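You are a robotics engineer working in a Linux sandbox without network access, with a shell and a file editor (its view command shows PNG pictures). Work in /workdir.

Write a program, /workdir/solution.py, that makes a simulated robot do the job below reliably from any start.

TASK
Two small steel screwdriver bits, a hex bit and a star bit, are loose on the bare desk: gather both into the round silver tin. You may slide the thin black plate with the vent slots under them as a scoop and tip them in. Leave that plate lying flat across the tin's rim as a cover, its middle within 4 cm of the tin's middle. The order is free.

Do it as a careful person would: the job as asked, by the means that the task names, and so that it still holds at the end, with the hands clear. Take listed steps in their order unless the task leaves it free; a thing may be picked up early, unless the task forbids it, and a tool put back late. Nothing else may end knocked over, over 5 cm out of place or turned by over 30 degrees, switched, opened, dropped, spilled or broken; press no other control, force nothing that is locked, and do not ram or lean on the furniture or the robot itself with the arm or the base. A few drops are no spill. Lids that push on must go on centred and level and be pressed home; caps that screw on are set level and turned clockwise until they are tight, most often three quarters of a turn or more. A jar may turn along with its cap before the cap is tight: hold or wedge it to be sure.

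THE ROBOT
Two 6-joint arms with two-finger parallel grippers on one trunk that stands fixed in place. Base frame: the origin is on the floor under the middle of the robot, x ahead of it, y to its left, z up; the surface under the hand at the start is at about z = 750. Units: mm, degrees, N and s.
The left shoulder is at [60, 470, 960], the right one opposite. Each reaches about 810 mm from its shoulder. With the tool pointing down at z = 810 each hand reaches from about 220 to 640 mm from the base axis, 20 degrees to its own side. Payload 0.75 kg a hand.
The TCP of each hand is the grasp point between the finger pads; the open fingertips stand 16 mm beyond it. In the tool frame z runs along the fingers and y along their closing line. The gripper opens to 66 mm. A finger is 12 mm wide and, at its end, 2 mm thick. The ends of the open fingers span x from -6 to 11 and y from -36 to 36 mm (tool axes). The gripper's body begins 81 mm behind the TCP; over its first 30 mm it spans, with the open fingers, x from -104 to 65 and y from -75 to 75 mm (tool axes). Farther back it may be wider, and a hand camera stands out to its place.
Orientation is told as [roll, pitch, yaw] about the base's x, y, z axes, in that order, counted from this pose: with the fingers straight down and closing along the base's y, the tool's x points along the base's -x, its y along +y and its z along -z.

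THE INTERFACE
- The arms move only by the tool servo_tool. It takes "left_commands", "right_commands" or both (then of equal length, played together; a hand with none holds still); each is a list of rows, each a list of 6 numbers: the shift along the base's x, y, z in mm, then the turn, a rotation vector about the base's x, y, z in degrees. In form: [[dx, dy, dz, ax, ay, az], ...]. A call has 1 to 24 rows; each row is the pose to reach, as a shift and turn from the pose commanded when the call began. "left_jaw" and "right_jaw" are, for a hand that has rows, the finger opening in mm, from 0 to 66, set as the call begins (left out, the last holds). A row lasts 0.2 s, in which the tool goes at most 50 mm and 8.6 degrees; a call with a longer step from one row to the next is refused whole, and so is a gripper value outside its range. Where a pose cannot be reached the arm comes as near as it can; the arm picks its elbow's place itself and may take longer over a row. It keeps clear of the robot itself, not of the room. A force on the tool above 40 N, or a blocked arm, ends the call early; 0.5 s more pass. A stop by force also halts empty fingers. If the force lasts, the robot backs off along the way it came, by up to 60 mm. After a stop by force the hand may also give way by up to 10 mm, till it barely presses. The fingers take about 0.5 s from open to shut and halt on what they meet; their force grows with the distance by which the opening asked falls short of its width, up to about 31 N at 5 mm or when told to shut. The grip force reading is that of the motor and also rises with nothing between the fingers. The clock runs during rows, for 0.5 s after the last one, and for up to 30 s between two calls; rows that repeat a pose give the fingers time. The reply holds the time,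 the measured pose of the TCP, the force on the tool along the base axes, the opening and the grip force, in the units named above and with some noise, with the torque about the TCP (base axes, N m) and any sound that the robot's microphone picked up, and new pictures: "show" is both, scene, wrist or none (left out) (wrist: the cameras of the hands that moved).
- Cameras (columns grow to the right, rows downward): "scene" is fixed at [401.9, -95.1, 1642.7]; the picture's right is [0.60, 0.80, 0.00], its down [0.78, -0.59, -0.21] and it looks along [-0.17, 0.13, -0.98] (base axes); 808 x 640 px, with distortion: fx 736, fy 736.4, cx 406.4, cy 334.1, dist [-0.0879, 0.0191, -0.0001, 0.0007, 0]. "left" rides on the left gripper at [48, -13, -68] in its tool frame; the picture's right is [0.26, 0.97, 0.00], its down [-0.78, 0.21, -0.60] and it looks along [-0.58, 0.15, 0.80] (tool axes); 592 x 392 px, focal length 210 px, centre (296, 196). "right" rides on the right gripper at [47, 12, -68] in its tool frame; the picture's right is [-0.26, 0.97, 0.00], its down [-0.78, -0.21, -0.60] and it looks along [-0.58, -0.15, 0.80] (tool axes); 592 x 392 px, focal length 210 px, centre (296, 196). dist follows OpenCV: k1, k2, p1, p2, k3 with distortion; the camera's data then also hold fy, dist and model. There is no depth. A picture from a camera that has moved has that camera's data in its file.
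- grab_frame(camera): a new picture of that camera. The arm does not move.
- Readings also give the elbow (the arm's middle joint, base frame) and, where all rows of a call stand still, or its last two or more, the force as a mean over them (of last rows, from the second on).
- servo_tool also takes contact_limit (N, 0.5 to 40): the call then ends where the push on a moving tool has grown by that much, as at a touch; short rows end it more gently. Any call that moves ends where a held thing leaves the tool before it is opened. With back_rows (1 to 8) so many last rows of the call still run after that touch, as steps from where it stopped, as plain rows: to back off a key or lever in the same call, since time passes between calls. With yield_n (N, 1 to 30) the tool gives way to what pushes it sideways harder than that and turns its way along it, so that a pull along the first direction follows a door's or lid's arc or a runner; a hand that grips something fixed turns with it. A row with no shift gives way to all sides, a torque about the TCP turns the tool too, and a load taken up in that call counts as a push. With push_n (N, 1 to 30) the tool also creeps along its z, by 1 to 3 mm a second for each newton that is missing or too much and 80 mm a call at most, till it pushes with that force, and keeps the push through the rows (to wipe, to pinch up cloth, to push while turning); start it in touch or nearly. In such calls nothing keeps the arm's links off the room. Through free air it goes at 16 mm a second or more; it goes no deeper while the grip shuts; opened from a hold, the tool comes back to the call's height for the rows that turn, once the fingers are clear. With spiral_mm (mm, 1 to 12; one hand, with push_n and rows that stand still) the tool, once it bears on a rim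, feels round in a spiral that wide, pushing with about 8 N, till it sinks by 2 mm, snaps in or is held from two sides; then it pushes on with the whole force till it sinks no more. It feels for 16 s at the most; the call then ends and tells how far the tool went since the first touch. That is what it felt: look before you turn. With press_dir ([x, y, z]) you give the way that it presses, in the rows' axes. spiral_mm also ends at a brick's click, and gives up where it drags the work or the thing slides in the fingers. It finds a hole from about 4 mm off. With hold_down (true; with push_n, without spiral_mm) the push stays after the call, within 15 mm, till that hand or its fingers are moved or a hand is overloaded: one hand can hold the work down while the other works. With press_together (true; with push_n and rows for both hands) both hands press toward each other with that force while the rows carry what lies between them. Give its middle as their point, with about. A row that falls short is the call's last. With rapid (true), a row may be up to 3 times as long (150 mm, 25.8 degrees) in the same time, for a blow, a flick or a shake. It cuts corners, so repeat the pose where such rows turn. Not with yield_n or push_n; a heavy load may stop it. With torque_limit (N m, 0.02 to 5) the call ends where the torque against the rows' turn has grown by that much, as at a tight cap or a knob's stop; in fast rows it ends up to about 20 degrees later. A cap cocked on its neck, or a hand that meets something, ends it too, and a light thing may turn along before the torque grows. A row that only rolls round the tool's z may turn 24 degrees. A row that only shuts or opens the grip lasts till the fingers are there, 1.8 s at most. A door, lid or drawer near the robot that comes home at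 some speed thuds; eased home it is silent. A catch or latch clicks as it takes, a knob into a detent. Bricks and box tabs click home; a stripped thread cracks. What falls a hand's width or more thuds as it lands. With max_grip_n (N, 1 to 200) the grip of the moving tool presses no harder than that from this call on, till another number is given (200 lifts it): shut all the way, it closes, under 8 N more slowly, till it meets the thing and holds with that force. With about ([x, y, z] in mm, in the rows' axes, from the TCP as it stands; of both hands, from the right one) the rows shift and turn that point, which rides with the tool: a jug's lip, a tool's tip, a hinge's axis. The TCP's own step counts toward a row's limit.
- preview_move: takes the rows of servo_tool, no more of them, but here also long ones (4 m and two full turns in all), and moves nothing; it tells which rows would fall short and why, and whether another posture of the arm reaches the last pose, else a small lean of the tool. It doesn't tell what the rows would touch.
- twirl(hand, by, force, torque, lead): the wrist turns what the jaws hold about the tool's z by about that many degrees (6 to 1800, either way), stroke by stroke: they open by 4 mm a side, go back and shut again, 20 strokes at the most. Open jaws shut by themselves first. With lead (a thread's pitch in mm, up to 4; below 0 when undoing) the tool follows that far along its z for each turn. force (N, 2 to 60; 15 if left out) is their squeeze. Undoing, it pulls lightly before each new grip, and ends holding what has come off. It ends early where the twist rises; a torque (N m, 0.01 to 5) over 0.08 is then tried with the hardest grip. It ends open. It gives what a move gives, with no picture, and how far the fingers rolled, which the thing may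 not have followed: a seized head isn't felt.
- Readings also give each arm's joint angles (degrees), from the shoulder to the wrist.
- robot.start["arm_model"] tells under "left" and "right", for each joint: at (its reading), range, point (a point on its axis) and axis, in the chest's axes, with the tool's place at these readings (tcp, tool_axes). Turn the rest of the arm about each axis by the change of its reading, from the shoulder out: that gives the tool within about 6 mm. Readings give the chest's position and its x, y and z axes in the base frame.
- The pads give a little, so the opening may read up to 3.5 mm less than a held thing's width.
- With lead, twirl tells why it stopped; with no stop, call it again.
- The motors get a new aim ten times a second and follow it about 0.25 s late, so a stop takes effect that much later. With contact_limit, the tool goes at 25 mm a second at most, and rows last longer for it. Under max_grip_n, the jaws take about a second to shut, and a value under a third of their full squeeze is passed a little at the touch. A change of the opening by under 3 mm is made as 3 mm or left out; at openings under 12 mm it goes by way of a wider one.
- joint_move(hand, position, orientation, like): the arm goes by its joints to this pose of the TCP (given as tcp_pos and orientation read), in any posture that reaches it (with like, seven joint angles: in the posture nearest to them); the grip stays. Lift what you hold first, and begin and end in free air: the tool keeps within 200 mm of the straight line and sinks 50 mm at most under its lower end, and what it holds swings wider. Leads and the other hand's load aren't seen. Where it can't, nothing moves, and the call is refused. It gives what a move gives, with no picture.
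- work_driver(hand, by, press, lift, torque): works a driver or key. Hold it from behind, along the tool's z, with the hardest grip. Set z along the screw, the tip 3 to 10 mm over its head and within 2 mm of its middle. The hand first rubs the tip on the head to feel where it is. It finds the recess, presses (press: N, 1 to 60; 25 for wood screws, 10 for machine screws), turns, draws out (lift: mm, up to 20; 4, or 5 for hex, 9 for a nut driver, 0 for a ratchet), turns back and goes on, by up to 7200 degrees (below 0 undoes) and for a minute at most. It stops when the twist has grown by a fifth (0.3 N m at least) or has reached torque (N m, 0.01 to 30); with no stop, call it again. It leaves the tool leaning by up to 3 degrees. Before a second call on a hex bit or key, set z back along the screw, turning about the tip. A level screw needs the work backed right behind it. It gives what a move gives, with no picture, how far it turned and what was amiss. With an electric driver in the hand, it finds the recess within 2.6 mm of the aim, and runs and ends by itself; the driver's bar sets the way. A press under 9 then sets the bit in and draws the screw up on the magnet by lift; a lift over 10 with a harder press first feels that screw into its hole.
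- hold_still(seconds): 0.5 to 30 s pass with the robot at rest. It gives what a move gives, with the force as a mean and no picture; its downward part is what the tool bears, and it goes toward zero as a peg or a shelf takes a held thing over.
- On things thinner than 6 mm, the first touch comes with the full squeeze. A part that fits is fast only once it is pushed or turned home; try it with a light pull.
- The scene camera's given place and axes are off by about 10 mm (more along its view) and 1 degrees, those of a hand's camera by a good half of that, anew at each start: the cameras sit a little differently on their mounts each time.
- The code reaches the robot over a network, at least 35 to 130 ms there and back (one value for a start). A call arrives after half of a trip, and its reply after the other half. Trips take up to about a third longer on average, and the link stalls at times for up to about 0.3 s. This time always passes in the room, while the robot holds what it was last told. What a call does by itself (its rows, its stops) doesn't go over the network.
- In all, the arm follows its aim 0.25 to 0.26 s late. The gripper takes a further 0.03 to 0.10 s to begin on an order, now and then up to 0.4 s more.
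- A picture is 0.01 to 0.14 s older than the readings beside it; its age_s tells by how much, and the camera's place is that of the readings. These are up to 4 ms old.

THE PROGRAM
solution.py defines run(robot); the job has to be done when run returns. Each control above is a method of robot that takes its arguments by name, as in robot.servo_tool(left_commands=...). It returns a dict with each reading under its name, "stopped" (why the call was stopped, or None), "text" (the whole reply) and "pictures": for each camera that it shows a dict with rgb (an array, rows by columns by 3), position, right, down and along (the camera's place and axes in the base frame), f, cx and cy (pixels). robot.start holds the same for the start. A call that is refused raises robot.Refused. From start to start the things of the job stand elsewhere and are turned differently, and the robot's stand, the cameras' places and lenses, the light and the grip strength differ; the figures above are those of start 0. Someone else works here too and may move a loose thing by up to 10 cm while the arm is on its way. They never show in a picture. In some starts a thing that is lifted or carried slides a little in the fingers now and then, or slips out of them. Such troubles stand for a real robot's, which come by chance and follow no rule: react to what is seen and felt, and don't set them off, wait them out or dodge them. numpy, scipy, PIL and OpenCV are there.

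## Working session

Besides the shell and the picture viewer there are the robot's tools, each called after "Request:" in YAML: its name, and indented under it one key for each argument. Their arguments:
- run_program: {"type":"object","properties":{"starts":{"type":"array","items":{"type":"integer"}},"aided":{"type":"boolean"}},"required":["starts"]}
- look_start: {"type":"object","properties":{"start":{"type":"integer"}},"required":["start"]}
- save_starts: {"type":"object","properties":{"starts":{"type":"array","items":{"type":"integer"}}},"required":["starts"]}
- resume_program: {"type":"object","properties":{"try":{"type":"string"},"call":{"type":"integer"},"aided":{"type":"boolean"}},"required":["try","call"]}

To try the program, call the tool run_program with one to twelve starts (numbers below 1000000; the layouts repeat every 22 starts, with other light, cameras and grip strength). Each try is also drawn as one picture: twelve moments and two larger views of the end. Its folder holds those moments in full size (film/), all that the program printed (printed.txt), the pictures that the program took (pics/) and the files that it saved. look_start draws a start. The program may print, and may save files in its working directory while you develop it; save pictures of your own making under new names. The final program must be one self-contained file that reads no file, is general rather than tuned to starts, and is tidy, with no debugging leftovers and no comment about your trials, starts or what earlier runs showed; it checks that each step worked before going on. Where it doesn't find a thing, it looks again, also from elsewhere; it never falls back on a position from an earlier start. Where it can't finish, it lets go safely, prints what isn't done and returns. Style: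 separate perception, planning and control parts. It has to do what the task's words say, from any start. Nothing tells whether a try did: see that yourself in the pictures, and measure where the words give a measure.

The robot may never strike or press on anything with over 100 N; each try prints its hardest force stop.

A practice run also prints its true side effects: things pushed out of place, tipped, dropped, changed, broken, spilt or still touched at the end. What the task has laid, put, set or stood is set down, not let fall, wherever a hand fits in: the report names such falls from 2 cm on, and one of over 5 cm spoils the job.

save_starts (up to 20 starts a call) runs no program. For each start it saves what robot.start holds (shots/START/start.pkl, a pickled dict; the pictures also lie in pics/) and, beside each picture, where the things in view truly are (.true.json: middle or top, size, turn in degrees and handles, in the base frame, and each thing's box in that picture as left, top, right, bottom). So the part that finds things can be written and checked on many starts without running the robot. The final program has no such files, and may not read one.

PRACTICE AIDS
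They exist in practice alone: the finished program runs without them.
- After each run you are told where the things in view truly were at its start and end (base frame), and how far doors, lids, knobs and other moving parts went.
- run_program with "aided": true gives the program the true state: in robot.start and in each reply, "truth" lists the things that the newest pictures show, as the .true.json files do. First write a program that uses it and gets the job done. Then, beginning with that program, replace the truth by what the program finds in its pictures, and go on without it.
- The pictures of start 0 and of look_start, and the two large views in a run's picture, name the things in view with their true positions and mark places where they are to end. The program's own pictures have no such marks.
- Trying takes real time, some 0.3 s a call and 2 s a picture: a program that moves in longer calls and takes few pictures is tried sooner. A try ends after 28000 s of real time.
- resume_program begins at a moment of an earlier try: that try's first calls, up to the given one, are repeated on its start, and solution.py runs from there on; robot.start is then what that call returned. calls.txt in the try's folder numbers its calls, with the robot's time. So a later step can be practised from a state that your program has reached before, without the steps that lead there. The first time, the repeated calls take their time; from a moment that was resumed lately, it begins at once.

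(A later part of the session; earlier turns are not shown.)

```bash
cd /workdir && ls && wc -l src/* && cat build.sh && cat src/a_head.py src/b_per.py
```

```text
__pycache__
build.sh
cams.py
dev
lst.py
mm.py
mont.py
pics
runs
shots
solution.py
src
src_ctx2
start0
tr.sh
  118 src/a_head.py
  564 src/b_per.py
  213 src/c_plan.py
  201 src/d_ctl.py
  334 src/e_job.py
 1430 total
#!/bin/bash
# build.sh [final | experiment files...]
cd /workdir
cat src/a_head.py src/b_per.py src/c_plan.py src/d_ctl.py src/e_job.py > solution.py
[ "$1" = final ] || cat "$@" dev/rec.py < /dev/null >> solution.py
python3 -m py_compile solution.py
"""Gather two screwdriver bits into the tin and lay the vented plate on its rim.

The bits are pinched off the desk one by one and set down inside the tin. The plate is pinched
by its long edges, with both fingertips levelled on the desk by the hand camera.

The arms' readings are some millimetres and degrees off, so all fine work is done in the frame
of the working arm's own readings: its camera is located from the outline of its fingers, and
things are measured with that camera just before they are touched.

Units: mm, degrees, N.
"""
from copy import copy
from dataclasses import dataclass
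from itertools import chain, product

import cv2
import numpy as np
from scipy.ndimage import map_coordinates
from scipy.optimize import least_squares
from scipy.spatial.transform import Rotation

# ======================================================================================
# The things and the robot
# ======================================================================================

DESK_Z = 750.0
WORK_AREA = (np.array([220.0, -380.0]), np.array([680.0, 420.0]))
BIT_COUNT = 2
BIT_LENGTH, BIT_WIDTH = 28.0, 4.0
PLATE_LENGTH, PLATE_WIDTH, PLATE_THICKNESS = 100.0, 54.0, 1.5
TIN_RADIUS, TIN_HEIGHT = 43.0, 27.0
CLUTTER_HEIGHT = 35.0    # taken for all other things near the work

UP = np.array([0.0, 0.0, 1.0])
TOOL_DOWN = np.diag([-1.0, 1.0, -1.0])
JAW_OPEN = 66.0
# Outline of a finger in tool axes, y counted outward from its gripping face:
# the outer edge on the camera's side, the end, and the edge away from the camera.
FINGER_EDGES = np.array([[[8.2, 2.23, 16.0], [13.06, 12.6, -8.0]],
                         [[8.2, -0.07, 16.1], [-1.5, -0.13, 14.68]],
                         [[-1.4, -0.01, 14.68], [-21.37, 5.5, -40.0]]])
TIP_CORNERS = np.array([[8.2, 0.0, 16.1], [-1.5, 0.0, 14.7]])


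# ======================================================================================
# Geometry
# ======================================================================================

def turn(vector):
    """Rotation matrix of a rotation vector."""
    return Rotation.from_rotvec(np.asarray(vector, float), degrees=True).as_matrix()


def turn_vector(matrix):
    return Rotation.from_matrix(matrix).as_rotvec(degrees=True)


def unit(vector):
    return vector / np.linalg.norm(vector, axis=-1, keepdims=True)


def heading(vector):
    return float(np.degrees(np.arctan2(vector[1], vector[0])))


def angle_between(a, b):
    return float(np.degrees(np.arccos(np.clip(unit(a) @ unit(b), -1.0, 1.0))))


def tilt(pose):
    return angle_between(pose.axes[:, 2], UP)


def flat_distance(a, b):
    return float(np.linalg.norm(a[:2] - b[:2]))


def tool_axes(yaw, pitch=0.0, roll=0.0):
    """Axes of a tool that faces along yaw; a negative pitch swings the fingertips forward."""
    return turn([0, 0, yaw]) @ turn([0, pitch, 0]) @ turn([roll, 0, 0]) @ TOOL_DOWN


@dataclass
class Pose:
    """A place and three axes (the columns of a matrix)."""
    at: np.ndarray
    axes: np.ndarray

    def __matmul__(self, other):
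        return Pose(self.to_outer(other.at), self.axes @ other.axes)

    def inverse(self):
        return Pose(-self.at @ self.axes, self.axes.T)

    def to_outer(self, points):
        return self.at + np.asarray(points) @ self.axes.T

    def to_inner(self, points):
        return (np.asarray(points) - self.at) @ self.axes

    def moved(self, shift, rotation=(0, 0, 0)):
        return Pose(self.at + shift, turn(rotation) @ self.axes)

    def step_to(self, other):
        """Shift and rotation vector that lead to the other pose."""
        return np.r_[other.at - self.at, turn_vector(other.axes @ self.axes.T)]


def lying(x, y, z, yaw=0.0):
    return Pose(np.array([x, y, z], float), turn([0, 0, yaw]))


def on_both_fingers(points, opening):
    """Points given for one finger, placed on both (tool axes)."""
    outward = np.asarray(points, float) + [0.0, opening / 2, 0.0]
    return np.concatenate([outward * [1, -1, 1], outward])


# ======================================================================================
# Perception
# ======================================================================================

def camera_pose(picture):
    axes = np.array([picture["right"], picture["down"], picture["along"]], float).T
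    return Pose(np.array(picture["position"], float), Rotation.from_matrix(axes).as_matrix())


class View:
    """A picture with its camera; for a hand camera also with what the fingers hide."""

    def __init__(self, picture, pose=None):
        self.rgb = np.asarray(picture["rgb"], np.float32)
        self.pose = pose or camera_pose(picture)
        self.focal = np.array([picture["f"], picture.get("fy", picture["f"])])
        self.centre = np.array([picture["cx"], picture["cy"]]) - 0.5
        self.distortion = np.asarray(picture.get("dist", np.zeros(5)), float)
        self.open = np.zeros(self.rgb.shape[:2], np.uint8)
        self.open[2:-2, 2:-2] = 1

    def project(self, points):
        local = self.pose.to_inner(points)
        depth = np.maximum(local[..., 2], 1.0)
        x, y = np.clip(local[..., 0] / depth, -9, 9), np.clip(local[..., 1] / depth, -9, 9)
        if self.distortion.any():
            k1, k2, p1, p2, k3 = self.distortion
            r2 = np.minimum(x * x + y * y, 1.0)
            gain = 1 + r2 * (k1 + r2 * (k2 + r2 * k3))
            x, y = (x * gain + 2 * p1 * x * y + p2 * (r2 + 2 * x * x),
                    y * gain + 2 * p2 * x * y + p1 * (r2 + 2 * y * y))
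        return np.stack([x, y], -1) * self.focal + self.centre

    def without(self, points):
        """The same view with the convex hull of some points hidden."""
        other, hull = copy(self), cv2.convexHull(np.round(self.project(points)).astype(np.int32))
        other.open = cv2.polylines(cv2.fillConvexPoly(self.open.copy(), hull, 0), [hull], True, 0, 6)
        return other

    def without_fingers(self, tool, opening):
        body = np.r_[FINGER_EDGES.reshape(-1, 3), [[22, 45, -22], [10, 80, -40], [-45, 8, -62]]]
        first, second = np.split(tool.to_outer(on_both_fingers(body, opening)), 2)
        return self.without(first).without(second)

    def shows(self, pixels):
        return sample(self.open, pixels, order=0, mode="constant") > 0


def sample(image, pixels, order=1, mode="nearest"):
    return map_coordinates(image, [pixels[..., 1], pixels[..., 0]], order=order, mode=mode)


def warmth(rgb):
    """High on wood, even in glare or shade; low on the plate, even where it shines."""
    return rgb[..., 0] - 0.5 * rgb[..., 2]


def yellowness(rgb):
    return (rgb[..., 0] - rgb[..., 2]) / (rgb.sum(-1) + 40.0)


def ramp(value, low, high):
    return np.clip((value - low) / (high - low), 0.0, 1.0)


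def find_steps(image, pixels, normals, reach):
    """The strongest rise along each normal: its place and the levels before and after it."""
    offsets = np.arange(-reach - 3, reach + 3.01, 0.5)
    profile = sample(image, pixels[:, None] + normals[:, None] * offsets[:, None])
    peak = np.argmax((profile[:, 4:] - profile[:, :-4])[:, 4:-4], axis=1) + 6
    window = np.take_along_axis(profile, peak[:, None] + np.arange(-6, 7), axis=1)
    low, high = window[:, :2].mean(1), window[:, -2:].mean(1)
    share = np.clip((high[:, None] - window) / np.maximum(high - low, 1e-3)[:, None], -0.2, 1.2)
    place = offsets[peak] + 0.5 * (share.sum(1) - 6.5)
    return pixels + normals * place[:, None], low, high


@dataclass
class Outline:
    """Points on a thing's edges, with the direction along the edge and the one out of it."""
    points: np.ndarray
    along: np.ndarray
    outward: np.ndarray

    def in_view(self, view, pose):
        """The points' pixels and the outward normals of the edges in the picture."""
        pixels, ahead, out = (view.project(pose.to_outer(self.points + step))
                              for step in (0.0, 0.5 * self.along, 0.5 * self.outward))
        normals = unit((ahead - pixels)[:, ::-1] * [1, -1] + 1e-9)
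        return pixels, normals * np.sign(((out - pixels) * normals).sum(1))[:, None]


@dataclass
class Fit:
    pose: Pose
    seen: np.ndarray      # outline points that the picture could show
    matched: np.ndarray   # outline points that lie on an edge in the picture

    @property
    def share(self):
        return self.matched.sum() / max(self.seen.sum(), 1)


def place_outline(view, image, outline, poses, shifts, width, rise):
    """Of all poses with all shifts, the one that has most of the outline on a full rise of the image."""
    scores = []
    for pose in poses:
        inner, outer = (view.project(pose.to_outer(outline.points + way * outline.outward) + shifts[:, None])
                        for way in (-width / 2, width / 2))
        steps = np.clip(sample(image, outer) - sample(image, inner), -rise / 3, rise)
        scores.append((steps * view.shows(outer)).sum(1))
    pose, shift = np.unravel_index(np.argmax(scores), np.shape(scores))
    return poses[pose].moved(shifts[shift])


def level_shifts(most, step):
    steps = np.arange(-most, most + 0.1, step)
    return np.array(list(product(steps, steps, [0.0])))


def fit_outline(view, image, outline, start, is_edge, reaches, spread, slack=1.0):
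    """Move a pose till its outline lies on the edges in the image.

    reaches: how far (pixels) each round looks; spread: how far the pose may stray (6 values);
    slack: the distance (pixels) within which an edge counts as matched.
    """
    change = np.zeros(7)
    spread = np.r_[spread, 1.0]

    def place(change):
        return outline.in_view(view, start.moved(change[:3], change[3:6]))

    for reach in reaches:
        pixels, normals = place(change)
        edges, low, high = find_steps(image, pixels, normals, reach)
        seen = view.shows(pixels)
        good = seen & view.shows(edges) & is_edge(low, high)
        if good.sum() < 12:
            return None

        def misfit(change):
            pixels, normals = place(change)
            return ((edges - pixels) * normals).sum(1)[good] - change[6]

        scale = max(reach / 5, 0.35 * slack)
        change = least_squares(lambda c: np.r_[misfit(c), scale * c / spread], change,
                               loss="cauchy", f_scale=scale, max_nfev=30).x
    matched = good.copy()
    matched[good] = np.abs(misfit(change)) < slack
    return Fit(start.moved(change[:3], change[3:6]), seen, matched)


# ---- The hand camera's place on the gripper ------------------------------------------

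def finger_outline(opening):
    """Outline of both fingers, and the number of the edge that each point lies on."""
    spans = [(0.06, 1.0, 20), (0.2, 0.8, 10), (0.06, 0.9, 24)] * 2
    outwards = [[1, 0, 0], [0, 0, 1], [-1, 0, 0]] * 2
    points, along, outward, edge = [], [], [], []
    for number, (a, b) in enumerate(on_both_fingers(FINGER_EDGES, opening)):
        for share in np.linspace(*spans[number]):
            points.append(a + share * (b - a))
            along.append(unit(b - a))
            outward.append(outwards[number] if number % 3 == 0 else [0, 1 if number < 3 else -1, 0])
            edge.append(number)
    return Outline(np.array(points), np.array(along), np.array(outward, float)), np.array(edge)


def locate_camera(picture, nominal, opening):
    """The camera's pose in tool axes from the fingers' outline; None if that is unclear."""
    view = View(picture, nominal)
    grey = view.rgb.mean(2)
    outline, edge = finger_outline(opening)
    _, normals = outline.in_view(view, lying(0, 0, 0))
    shifts = np.array(list(product(np.arange(-18, 19, 2.0), np.arange(-14, 15, 2.0),
                                   np.arange(-24, 25, 2.0))))
    pixels = view.project(outline.points + shifts[:, None])
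    inside, outside = sample(grey, pixels - 4 * normals), sample(grey, pixels + 4 * normals)
    score = (np.clip(outside - inside, -20, 40) - np.clip(inside - 90, 0, 30)) @ (1.0 + (edge % 3 == 1))
    fit = fit_outline(view, grey, outline, lying(*shifts[np.argmax(score)]),
                      lambda low, high: (high - low > 22) & (low < 100), (8, 4, 2),
                      [20, 20, 20, 1, 1, 1], slack=0.6)
    if fit is None or np.bincount(edge[fit.matched], minlength=6).min() < 6 or fit.share < 0.65:
        return None
    return fit.pose.inverse() @ nominal


# ---- Top views, in which things have their true size ---------------------------------

class TopView:
    """A picture redrawn on a level plane; rows run along y and columns along x."""

    def __init__(self, view, z, step, near=None, radius=None):
        low, high = WORK_AREA if near is None else (near[:2] - radius, near[:2] + radius)
        self.origin, self.step = low, step
        x, y = np.meshgrid(np.arange(low[0], high[0], step), np.arange(low[1], high[1], step))
        self.points = np.stack([x, y, np.full_like(x, z)], -1)
        self.pixels = view.project(self.points).astype(np.float32)
        rays = self.points - view.pose.at
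        steep = -rays[..., 2] > 0.38 * np.linalg.norm(rays, axis=-1)
        self.rgb = cv2.remap(view.rgb, self.pixels, None, cv2.INTER_LINEAR)
        self.seen = (view.shows(self.pixels) & steep).astype(np.float32)

    def point(self, row, column):
        return self.points[row, column]

    def cells(self, points):
        return (np.asarray(points)[..., :2] - self.origin) / self.step

    def distances(self, point):
        return np.linalg.norm(self.points[..., :2] - point[:2], axis=-1)

    def filled(self):
        """The picture with hidden cells filled in from the seen ones near them."""
        near = cv2.blur(self.rgb * self.seen[..., None], (25, 25))
        near /= cv2.blur(self.seen, (25, 25))[..., None] + 1e-6
        return np.where(self.seen[..., None] > 0, self.rgb, near.clip(0, 255))

    def shifted(self, image, shift):
        """The image's values at some distance (x, y) from each cell."""
        matrix = np.c_[np.eye(2), -shift / self.step]
        return cv2.warpAffine(image, matrix, image.shape[1::-1], borderMode=cv2.BORDER_REPLICATE)

    def kernel_grid(self, radius, yaw=0.0):
        """Coordinates along and across a direction, for the cells of a filter kernel."""
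        count = int(np.ceil(radius / self.step))
        x, y = np.meshgrid(*[np.arange(-count, count + 1) * self.step] * 2)
        c, s = np.cos(np.radians(yaw)), np.sin(np.radians(yaw))
        return c * x + s * y, c * y - s * x

    def average(self, image, kernel, unseen=None):
        """Mean of an image under a kernel; hidden cells count as the value unseen."""
< truncated lines 379-425 >
...[(np.abs(across - s * 6) < 1.6) & (np.abs(along) < 18) for s in (-1, 1)]
        around = np.min([top.average(bare, band, 0.6) for band in bands], axis=0)
        score = (np.minimum(*halves) + 0.25 * np.maximum(*halves)) * ramp(around, 0.45, 0.85)
        best_yaw[score > best] = yaw
        best = np.maximum(best, score).astype(np.float32)
    found = []
    for row, column in top.peaks(best, 0.06, 8, 12):
        pose = centre_on_bar(top, steel, lying(*top.point(row, column), best_yaw[row, column]))
        if (pose is not None and stands_alone(view, pose, best[row, column])
                and all(flat_distance(pose.at, other.pose.at) > 6 for other in found)):
            found.append(Sighting(pose, float(best[row, column])))
    return found


def nearest_bit(view, desk_z, near, radius):
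    """The pose of the clearest bit within some distance of a point, from a close view."""
    found = [bit for bit in find_bits(view, desk_z, near, radius + 30) if flat_distance(bit.pose.at, near) < radius]
    return found[0].pose if found and found[0].score > 0.12 else None


def centre_on_bar(top, steel, guess):
    """Middle and direction of a bar, with x toward its thick end; None if no bit has its size."""
    along, across = np.meshgrid(np.arange(-22, 22.1, 0.5), np.arange(-4.5, 4.6, 0.5))
    for _ in range(3):
        patch = sample(steel * top.seen, top.cells(guess.to_outer(np.stack([along, across, 0 * along], -1))))
        weight = np.clip(patch - 0.25 * patch.max(), 0, None)
        girth = weight.sum(0)
        solid = np.flatnonzero(girth > 0.12 * girth.max())
        if len(solid) < 20:
            return None
        first, last = along[0, solid[0]], along[0, solid[-1]]
        slope, offset = np.polyfit(along.ravel(), across.ravel(), 1, w=np.sqrt(weight.ravel()))
        middle = (first + last) / 2
        guess = guess @ lying(middle, offset + slope * middle, 0, np.degrees(np.arctan(slope)))
    if not 0.72 < (last - first) / BIT_LENGTH < 1.3:
        return None
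    thick_ahead = (weight * (along - middle)).sum() > 0
    return guess if thick_ahead else guess @ lying(0, 0, 0, 180)


def stands_alone(view, bar, score):
    """Whether a bar is no part of a larger thing; a very clear one may have something at one side."""
    along, across = np.meshgrid(np.arange(-21, 21.1, 0.5), np.arange(-8, 8.1, 0.5))
    pixels = view.project(bar.to_outer(np.stack([along, across, 0 * along], -1)))
    yellow, seen = sample(yellowness(view.rgb), pixels), view.shows(pixels)
    zones = [(np.abs(along - 7 * end) < 7) & (side * across > 4.5) for end in (-1, 1) for side in (-1, 1)]
    zones += [(end * along > 17.5) & (np.abs(across) < 4) for end in (-1, 1)]
    core = np.median(yellow[(np.abs(along) < 12) & (np.abs(across) < 1.1)])
    steps = sorted(np.percentile(yellow[zone & seen], 25) - core for zone in zones if (zone & seen).sum() > 5)
    return len(steps) > 2 and (steps[0] > max(0.43 * steps[-1], 0.03) or (score > 0.28 and steps[2] > 0.12))


# ---- The tin -------------------------------------------------------------------------

def rim_outline():
    angles = np.radians(np.arange(0, 360, 3))
    outward = np.stack([np.cos(angles), np.sin(angles), 0 * angles], -1)
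    return Outline(TIN_RADIUS * outward, np.cross(UP, outward), outward)


def rim_points(rim):
    return rim.at + rim_outline().points


def find_tin(view, desk_z=DESK_Z, near=None, radius=None):
    """A pale grey disc with a sharp rim and mostly desk round it; the pose is that of the rim."""
    top = TopView(view, desk_z + TIN_HEIGHT, 2.0, near, radius)
    x, y = top.kernel_grid(TIN_RADIUS + 12)
    ring = np.hypot(x, y) - TIN_RADIUS
    grey = top.rgb.mean(2)
    colourless = ramp(np.abs(yellowness(top.rgb)), 0.16, 0.08)
    rough = np.abs(np.log(grey + 20) - cv2.GaussianBlur(np.log(grey + 20), (0, 0), 2.0))
    sharp = ramp(cv2.dilate(rough, np.ones((3, 3))), 0.04, 0.2)
    score = (ramp(top.average(colourless, ring < -5, 0.85), 0.6, 1.0)
             * ramp(top.average(top.wood(), np.abs(ring - 7) < 4, 0.55), 0.2, 1.0)
             * ramp(top.average(grey, ring < -12, 70.0), 45, 85)
             * ramp(top.average(sharp, np.abs(ring + 1) < 2, 0.5), 0.3, 1.0))
    found = [Sighting(lying(*top.point(row, column)), float(score[row, column]))
             for row, column in top.peaks(score, 0.1, 40, 1)]
    return found[0] if found else None


def fit_rim(view, guess):
    """The rim's middle in three dimensions, from a close view and a guess that may be 2 cm off."""
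    yellow, outline = cv2.GaussianBlur(yellowness(view.rgb), (0, 0), 0.7), rim_outline()
    start = place_outline(view, yellow, outline, [guess.moved(up * UP) for up in (-4, 0, 4)],
                          level_shifts(21, 1.5), 3.0, 0.09)
    fit = fit_outline(view, yellow, outline, start, lambda low, high: (high - low > 0.04) & (low < 0.16),
                      (4, 3), [20, 20, 4, 1.5, 1.5, 0.01], slack=2.0)
    if fit is None or abs(fit.pose.at[2] - guess.at[2]) > 15 or tilt(fit.pose) > 9:
        return None
    return fit if fit.matched.sum() >= 22 and fit.share > 0.55 else None


def measure_tin(view, desk_z, near):
    """The pose of the tin's rim from a close view, wherever near a point the tin stands."""
    found = find_tin(view, desk_z, near, 150)
    for guess in ([found.pose] if found else []) + [lying(*near[:2], desk_z + TIN_HEIGHT)]:
        fit = fit_rim(view, guess)
        if fit is not None:
            return lying(*fit.pose.at)
    return None


def tin_has_left(view, rim):
    """Whether bare desk shows through what can be seen of the tin's opening."""
    top = TopView(view, rim.at[2], 1.0, rim.at, TIN_RADIUS)
    opening = (top.distances(rim.at) < TIN_RADIUS - 2) & (top.seen > 0)
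    return top.wood()[opening].sum() > 0.5 * opening.sum() + 20


def count_bits_in_tin(view, rim):
    """The number of bars of a bit's size that are warmer in tone than the tin's floor."""
    top = TopView(view, rim.at[2] - TIN_HEIGHT + 3, 0.5, rim.at, TIN_RADIUS)
    floor = cv2.medianBlur(top.filled().astype(np.uint8), 31).astype(np.float32)
    tint = np.clip((yellowness(top.rgb) - yellowness(floor)) / 0.03, -1, 1)
    contrast = ramp(np.abs(np.log((top.rgb.sum(-1) + 30) / (floor.sum(-1) + 30))), 0.0, 0.2)
    steel = 0.6 * tint + 0.4 * contrast
    on_floor = top.distances(rim.at) < TIN_RADIUS - 9

    def bar_score(yaw):
        along, across = top.kernel_grid(16, yaw)
        thirds = []
        for middle in (-8, 0, 8):
            left, core, right = (top.average(steel, (np.abs(along - middle) < 4.5) & (np.abs(across - aside) < 1.1), 0.0)
                                 for aside in (-4, 0, 4))
            thirds.append(core - (left + right) / 2)
        return on_floor * (0.6 * np.min(thirds, axis=0) + 0.4 * np.mean(thirds, axis=0))

    yaws = np.arange(0, 180, 7.5)
    for count in range(BIT_COUNT):
        scores = np.array([bar_score(yaw) for yaw in yaws])
        turned, row, column = np.unravel_index(np.argmax(scores), scores.shape)
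        if scores.max() < 0.42:
            return count
        local = np.abs(lying(*top.point(row, column), yaws[turned]).to_inner(top.points))
        steel[(local[..., 0] < BIT_LENGTH / 2 + 4) & (local[..., 1] < BIT_WIDTH / 2 + 1)] = 0.2
    return BIT_COUNT


# ---- The plate -----------------------------------------------------------------------

def plate_outline(spacing=2.0):
    """Outline of the plate's top face (x along it), and the side that each point lies on."""
    half = np.array([PLATE_LENGTH, PLATE_WIDTH, 0.0]) / 2
    points, along, outward, side = [], [], [], []
    for number, out in enumerate(np.array([[0, 1, 0], [0, -1, 0], [1, 0, 0], [-1, 0, 0]], float)):
        direction = np.cross(UP, out)
        span = np.abs(direction) @ half - 5
        for offset in np.arange(-span, span + 0.1, spacing):
            points.append(out * half + offset * direction)
            along.append(direction)
            outward.append(out)
            side.append(number)
    return Outline(np.array(points), np.array(along), np.array(outward)), np.array(side)


def find_plate(view, z=DESK_Z, near=None, radius=None, least=0.32):
    """A grey rectangle of the plate's size with a sharp step to a warmer tone along three or four sides."""
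    top = TopView(view, z + PLATE_THICKNESS, 2.0, near, radius)
    warm, yellow = warmth(top.rgb), yellowness(top.rgb)
    cues = np.dstack([ramp(warm, 125, 85) * ramp(yellow, 0.22, 0.12), top.seen, warm / 35, yellow / 0.14])
    a, b = PLATE_LENGTH / 2, PLATE_WIDTH / 2
    best, best_yaw = np.zeros(warm.shape), np.zeros(warm.shape)
    for yaw in range(0, 180, 5):
        along, across = top.kernel_grid(np.hypot(a, b), yaw)
        end, flank = turn([0, 0, yaw])[:2, :2].T
        sides = []
        for step, line in ((5 * end, (np.abs(along - a + 1) < 1.2) & (np.abs(across) < b - 3)),
                           (4 * flank, (np.abs(across - b) < 1.2) & (np.abs(along) < a - 6))):
            pair = top.shifted(cues, -step), top.shifted(cues, step)
            for way in (1, -1):
                inner, outer = pair[::way]
                rise = np.maximum(outer[..., 2] - inner[..., 2], outer[..., 3] - inner[..., 3])
                rise = np.where(inner[..., 1] * outer[..., 1] > 0.99, inner[..., 0] * np.clip(rise, -0.3, 1), 0.4)
                sides.append(top.average(rise, line[::way, ::way], 0.4))
        inside = top.average(cues[..., 0], (np.abs(along) < a - 5) & (np.abs(across) < b - 4), 0.7)
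        sides = np.clip(np.sort(sides, axis=0), 0, 1)
        score = ramp(inside, 0.5, 0.95) * (0.5 * sides[0] + 0.5 * sides[1]) * sides[2] * sides[3]
        best_yaw[score > best] = yaw
        best = np.maximum(best, score)
    found = [Sighting(lying(*top.point(row, column), best_yaw[row, column]), float(best[row, column]))
             for row, column in top.peaks(cv2.blur(best.astype(np.float32), (3, 3)), least, 40, 1)]
    return found[0] if found else None


def fit_plate(view, guess, error=4.0):
    """The full pose of the plate's top face from a close view; error: how far off the guess may be."""
    outline, side = plate_outline()
    facing = ((guess.to_inner(view.pose.at) - outline.points) * outline.outward).sum(1) > 0
    outline.points[facing, 2] -= PLATE_THICKNESS
    scale = view.focal[0] / np.linalg.norm(guess.at - view.pose.at)
    fit = fit_outline(view, warmth(view.rgb), outline, guess,
                      lambda low, high: (high - low > 12) & (low < 125),
                      (round(error * scale) + 2, round(error * scale / 2) + 2, 3, 2), [30, 30, 30, 15, 15, 15])
    if fit is None:
        return None
    sides = np.bincount(side[fit.matched], minlength=4)
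    return fit if (sides >= 5).sum() >= 3 and sides.sum() >= 40 and fit.share > 0.55 else None


def plate_corners(plate, margin=0.0):
    half = np.array([PLATE_LENGTH / 2 + margin, PLATE_WIDTH / 2 + margin, 0.0])
    return plate.to_outer(half * [[1, 1, 0], [1, -1, 0], [-1, -1, 0], [-1, 1, 0]])


def refit_plate(view, guess, rim):
    """As fit_plate, for a plate whose edges may be lost against the tin's dark inside."""
    return fit_plate(view, guess) or fit_plate(view.without(rim_points(rim)), guess)


def leaning_poses(level, desk_z):
    """A level pose tipped in all the ways that the tin could prop up, with one corner on the desk."""
    poses = []
    for roll, pitch in product(range(-36, 37, 12), range(-36, 37, 9)):
        pose = level @ Pose(np.zeros(3), turn([roll, pitch, 0]))
        if 14 < tilt(pose) < 40:
            poses.append(pose.moved(UP * (desk_z + PLATE_THICKNESS - plate_corners(pose)[:, 2].min())))
    return poses


def is_at_tin(plate, rim):
    """Whether the plate is near enough to the tin to lie on it or against it."""
    return flat_distance(plate.at, rim.at) < TIN_RADIUS + 0.6 * PLATE_LENGTH


def can_rest(plate, desk_z, rim):
    """Whether the desk or the tin could bear the plate in this pose."""
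    lowest = plate_corners(plate)[:, 2].min() - desk_z
    at_tin = is_at_tin(plate, rim)
    return tilt(plate) < (42 if at_tin else 15) and -18 < lowest < 15 + at_tin * TIN_HEIGHT


def measure_plate(view, desk_z, near, rim):
    """The pose of the plate from a close view, whether it lies on the desk, on the tin or against it."""
    shadowless = np.minimum(warmth(view.rgb) + 400 * np.maximum(yellowness(view.rgb) - 0.1, 0), 125)
    fits = []
    for height in (0.0, TIN_HEIGHT, 0.6 * TIN_HEIGHT):
        found = find_plate(view, desk_z + height, near, 140, least=0.1)
        if found is None or not can_rest(found.pose, desk_z, rim):
            continue
        poses = [found.pose @ lying(0, 0, 0, yaw) for yaw in range(-10, 11, 5)]
        if 0 < height < TIN_HEIGHT:
            poses = [pose for level in poses for pose in leaning_poses(level, desk_z)]
        start = place_outline(view, shadowless, plate_outline(5.5)[0], poses, level_shifts(12, 3), 5.0, 30.0)
        fit = refit_plate(view, start, rim)
        if fit is None or not can_rest(fit.pose, desk_z, rim) or np.abs(start.step_to(fit.pose)).max() > 20:
            continue
        fits.append(fit)
        if fit.share > 0.9 and fit.matched.sum() > 90:
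            break
    return max(fits, key=lambda fit: fit.matched.sum()).pose if fits else None


# ---- What stands in the fingers' way -------------------------------------------------

def walls(feet, heights):
    """Points at the foot, middle and top of upright walls."""
    return np.concatenate([feet + share * np.reshape(heights, (-1, 1)) * UP for share in (0.0, 0.5, 1.0)])


def tin_wall(rim):
    return walls(rim_points(rim) - TIN_HEIGHT * UP, TIN_HEIGHT)


def find_obstacles(view, desk_z, near, rim, plate):
    """Points on the sides of the things round a place, but for the plate; the desk's edge has no height."""
    top = TopView(view, desk_z, 2.0, near, 130)
    patch = np.ones((5, 5))
    wood = top.wood() * top.seen > 0.85
    if not wood.any():
        return tin_wall(rim)
    yellow, light = (cue / np.median(cue[wood]) for cue in (yellowness(top.rgb), top.rgb.sum(-1)))
    least_step = 0.18 + 0.25 * ramp(light, 0.9, 1.2)      # glare also pales the desk, but softly
    border = cv2.morphologyEx((yellow < 0.72).astype(np.uint8), cv2.MORPH_OPEN, patch) > 0
    border &= (cv2.dilate(yellow * wood, patch) > yellow + least_step) & (cv2.erode(top.seen, patch) > 0)
    _, pieces, sizes, _ = cv2.connectedComponentsWithStats(border.astype(np.uint8))
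    border &= sizes[pieces, cv2.CC_STAT_AREA] >= 14
    border &= top.distances(rim.at) > TIN_RADIUS + 20
    if plate is not None:
        local = np.abs(plate.to_inner(top.points))
        border &= (local[..., 0] > PLATE_LENGTH / 2 + 5) | (local[..., 1] > PLATE_WIDTH / 2 + 5)
    behind_bare_desk = np.maximum.accumulate(cv2.erode(wood * 1.0, np.ones((3, 3))), axis=1) > 0
    return np.r_[walls(top.points[border], CLUTTER_HEIGHT * behind_bare_desk[border]), tin_wall(rim)]
```

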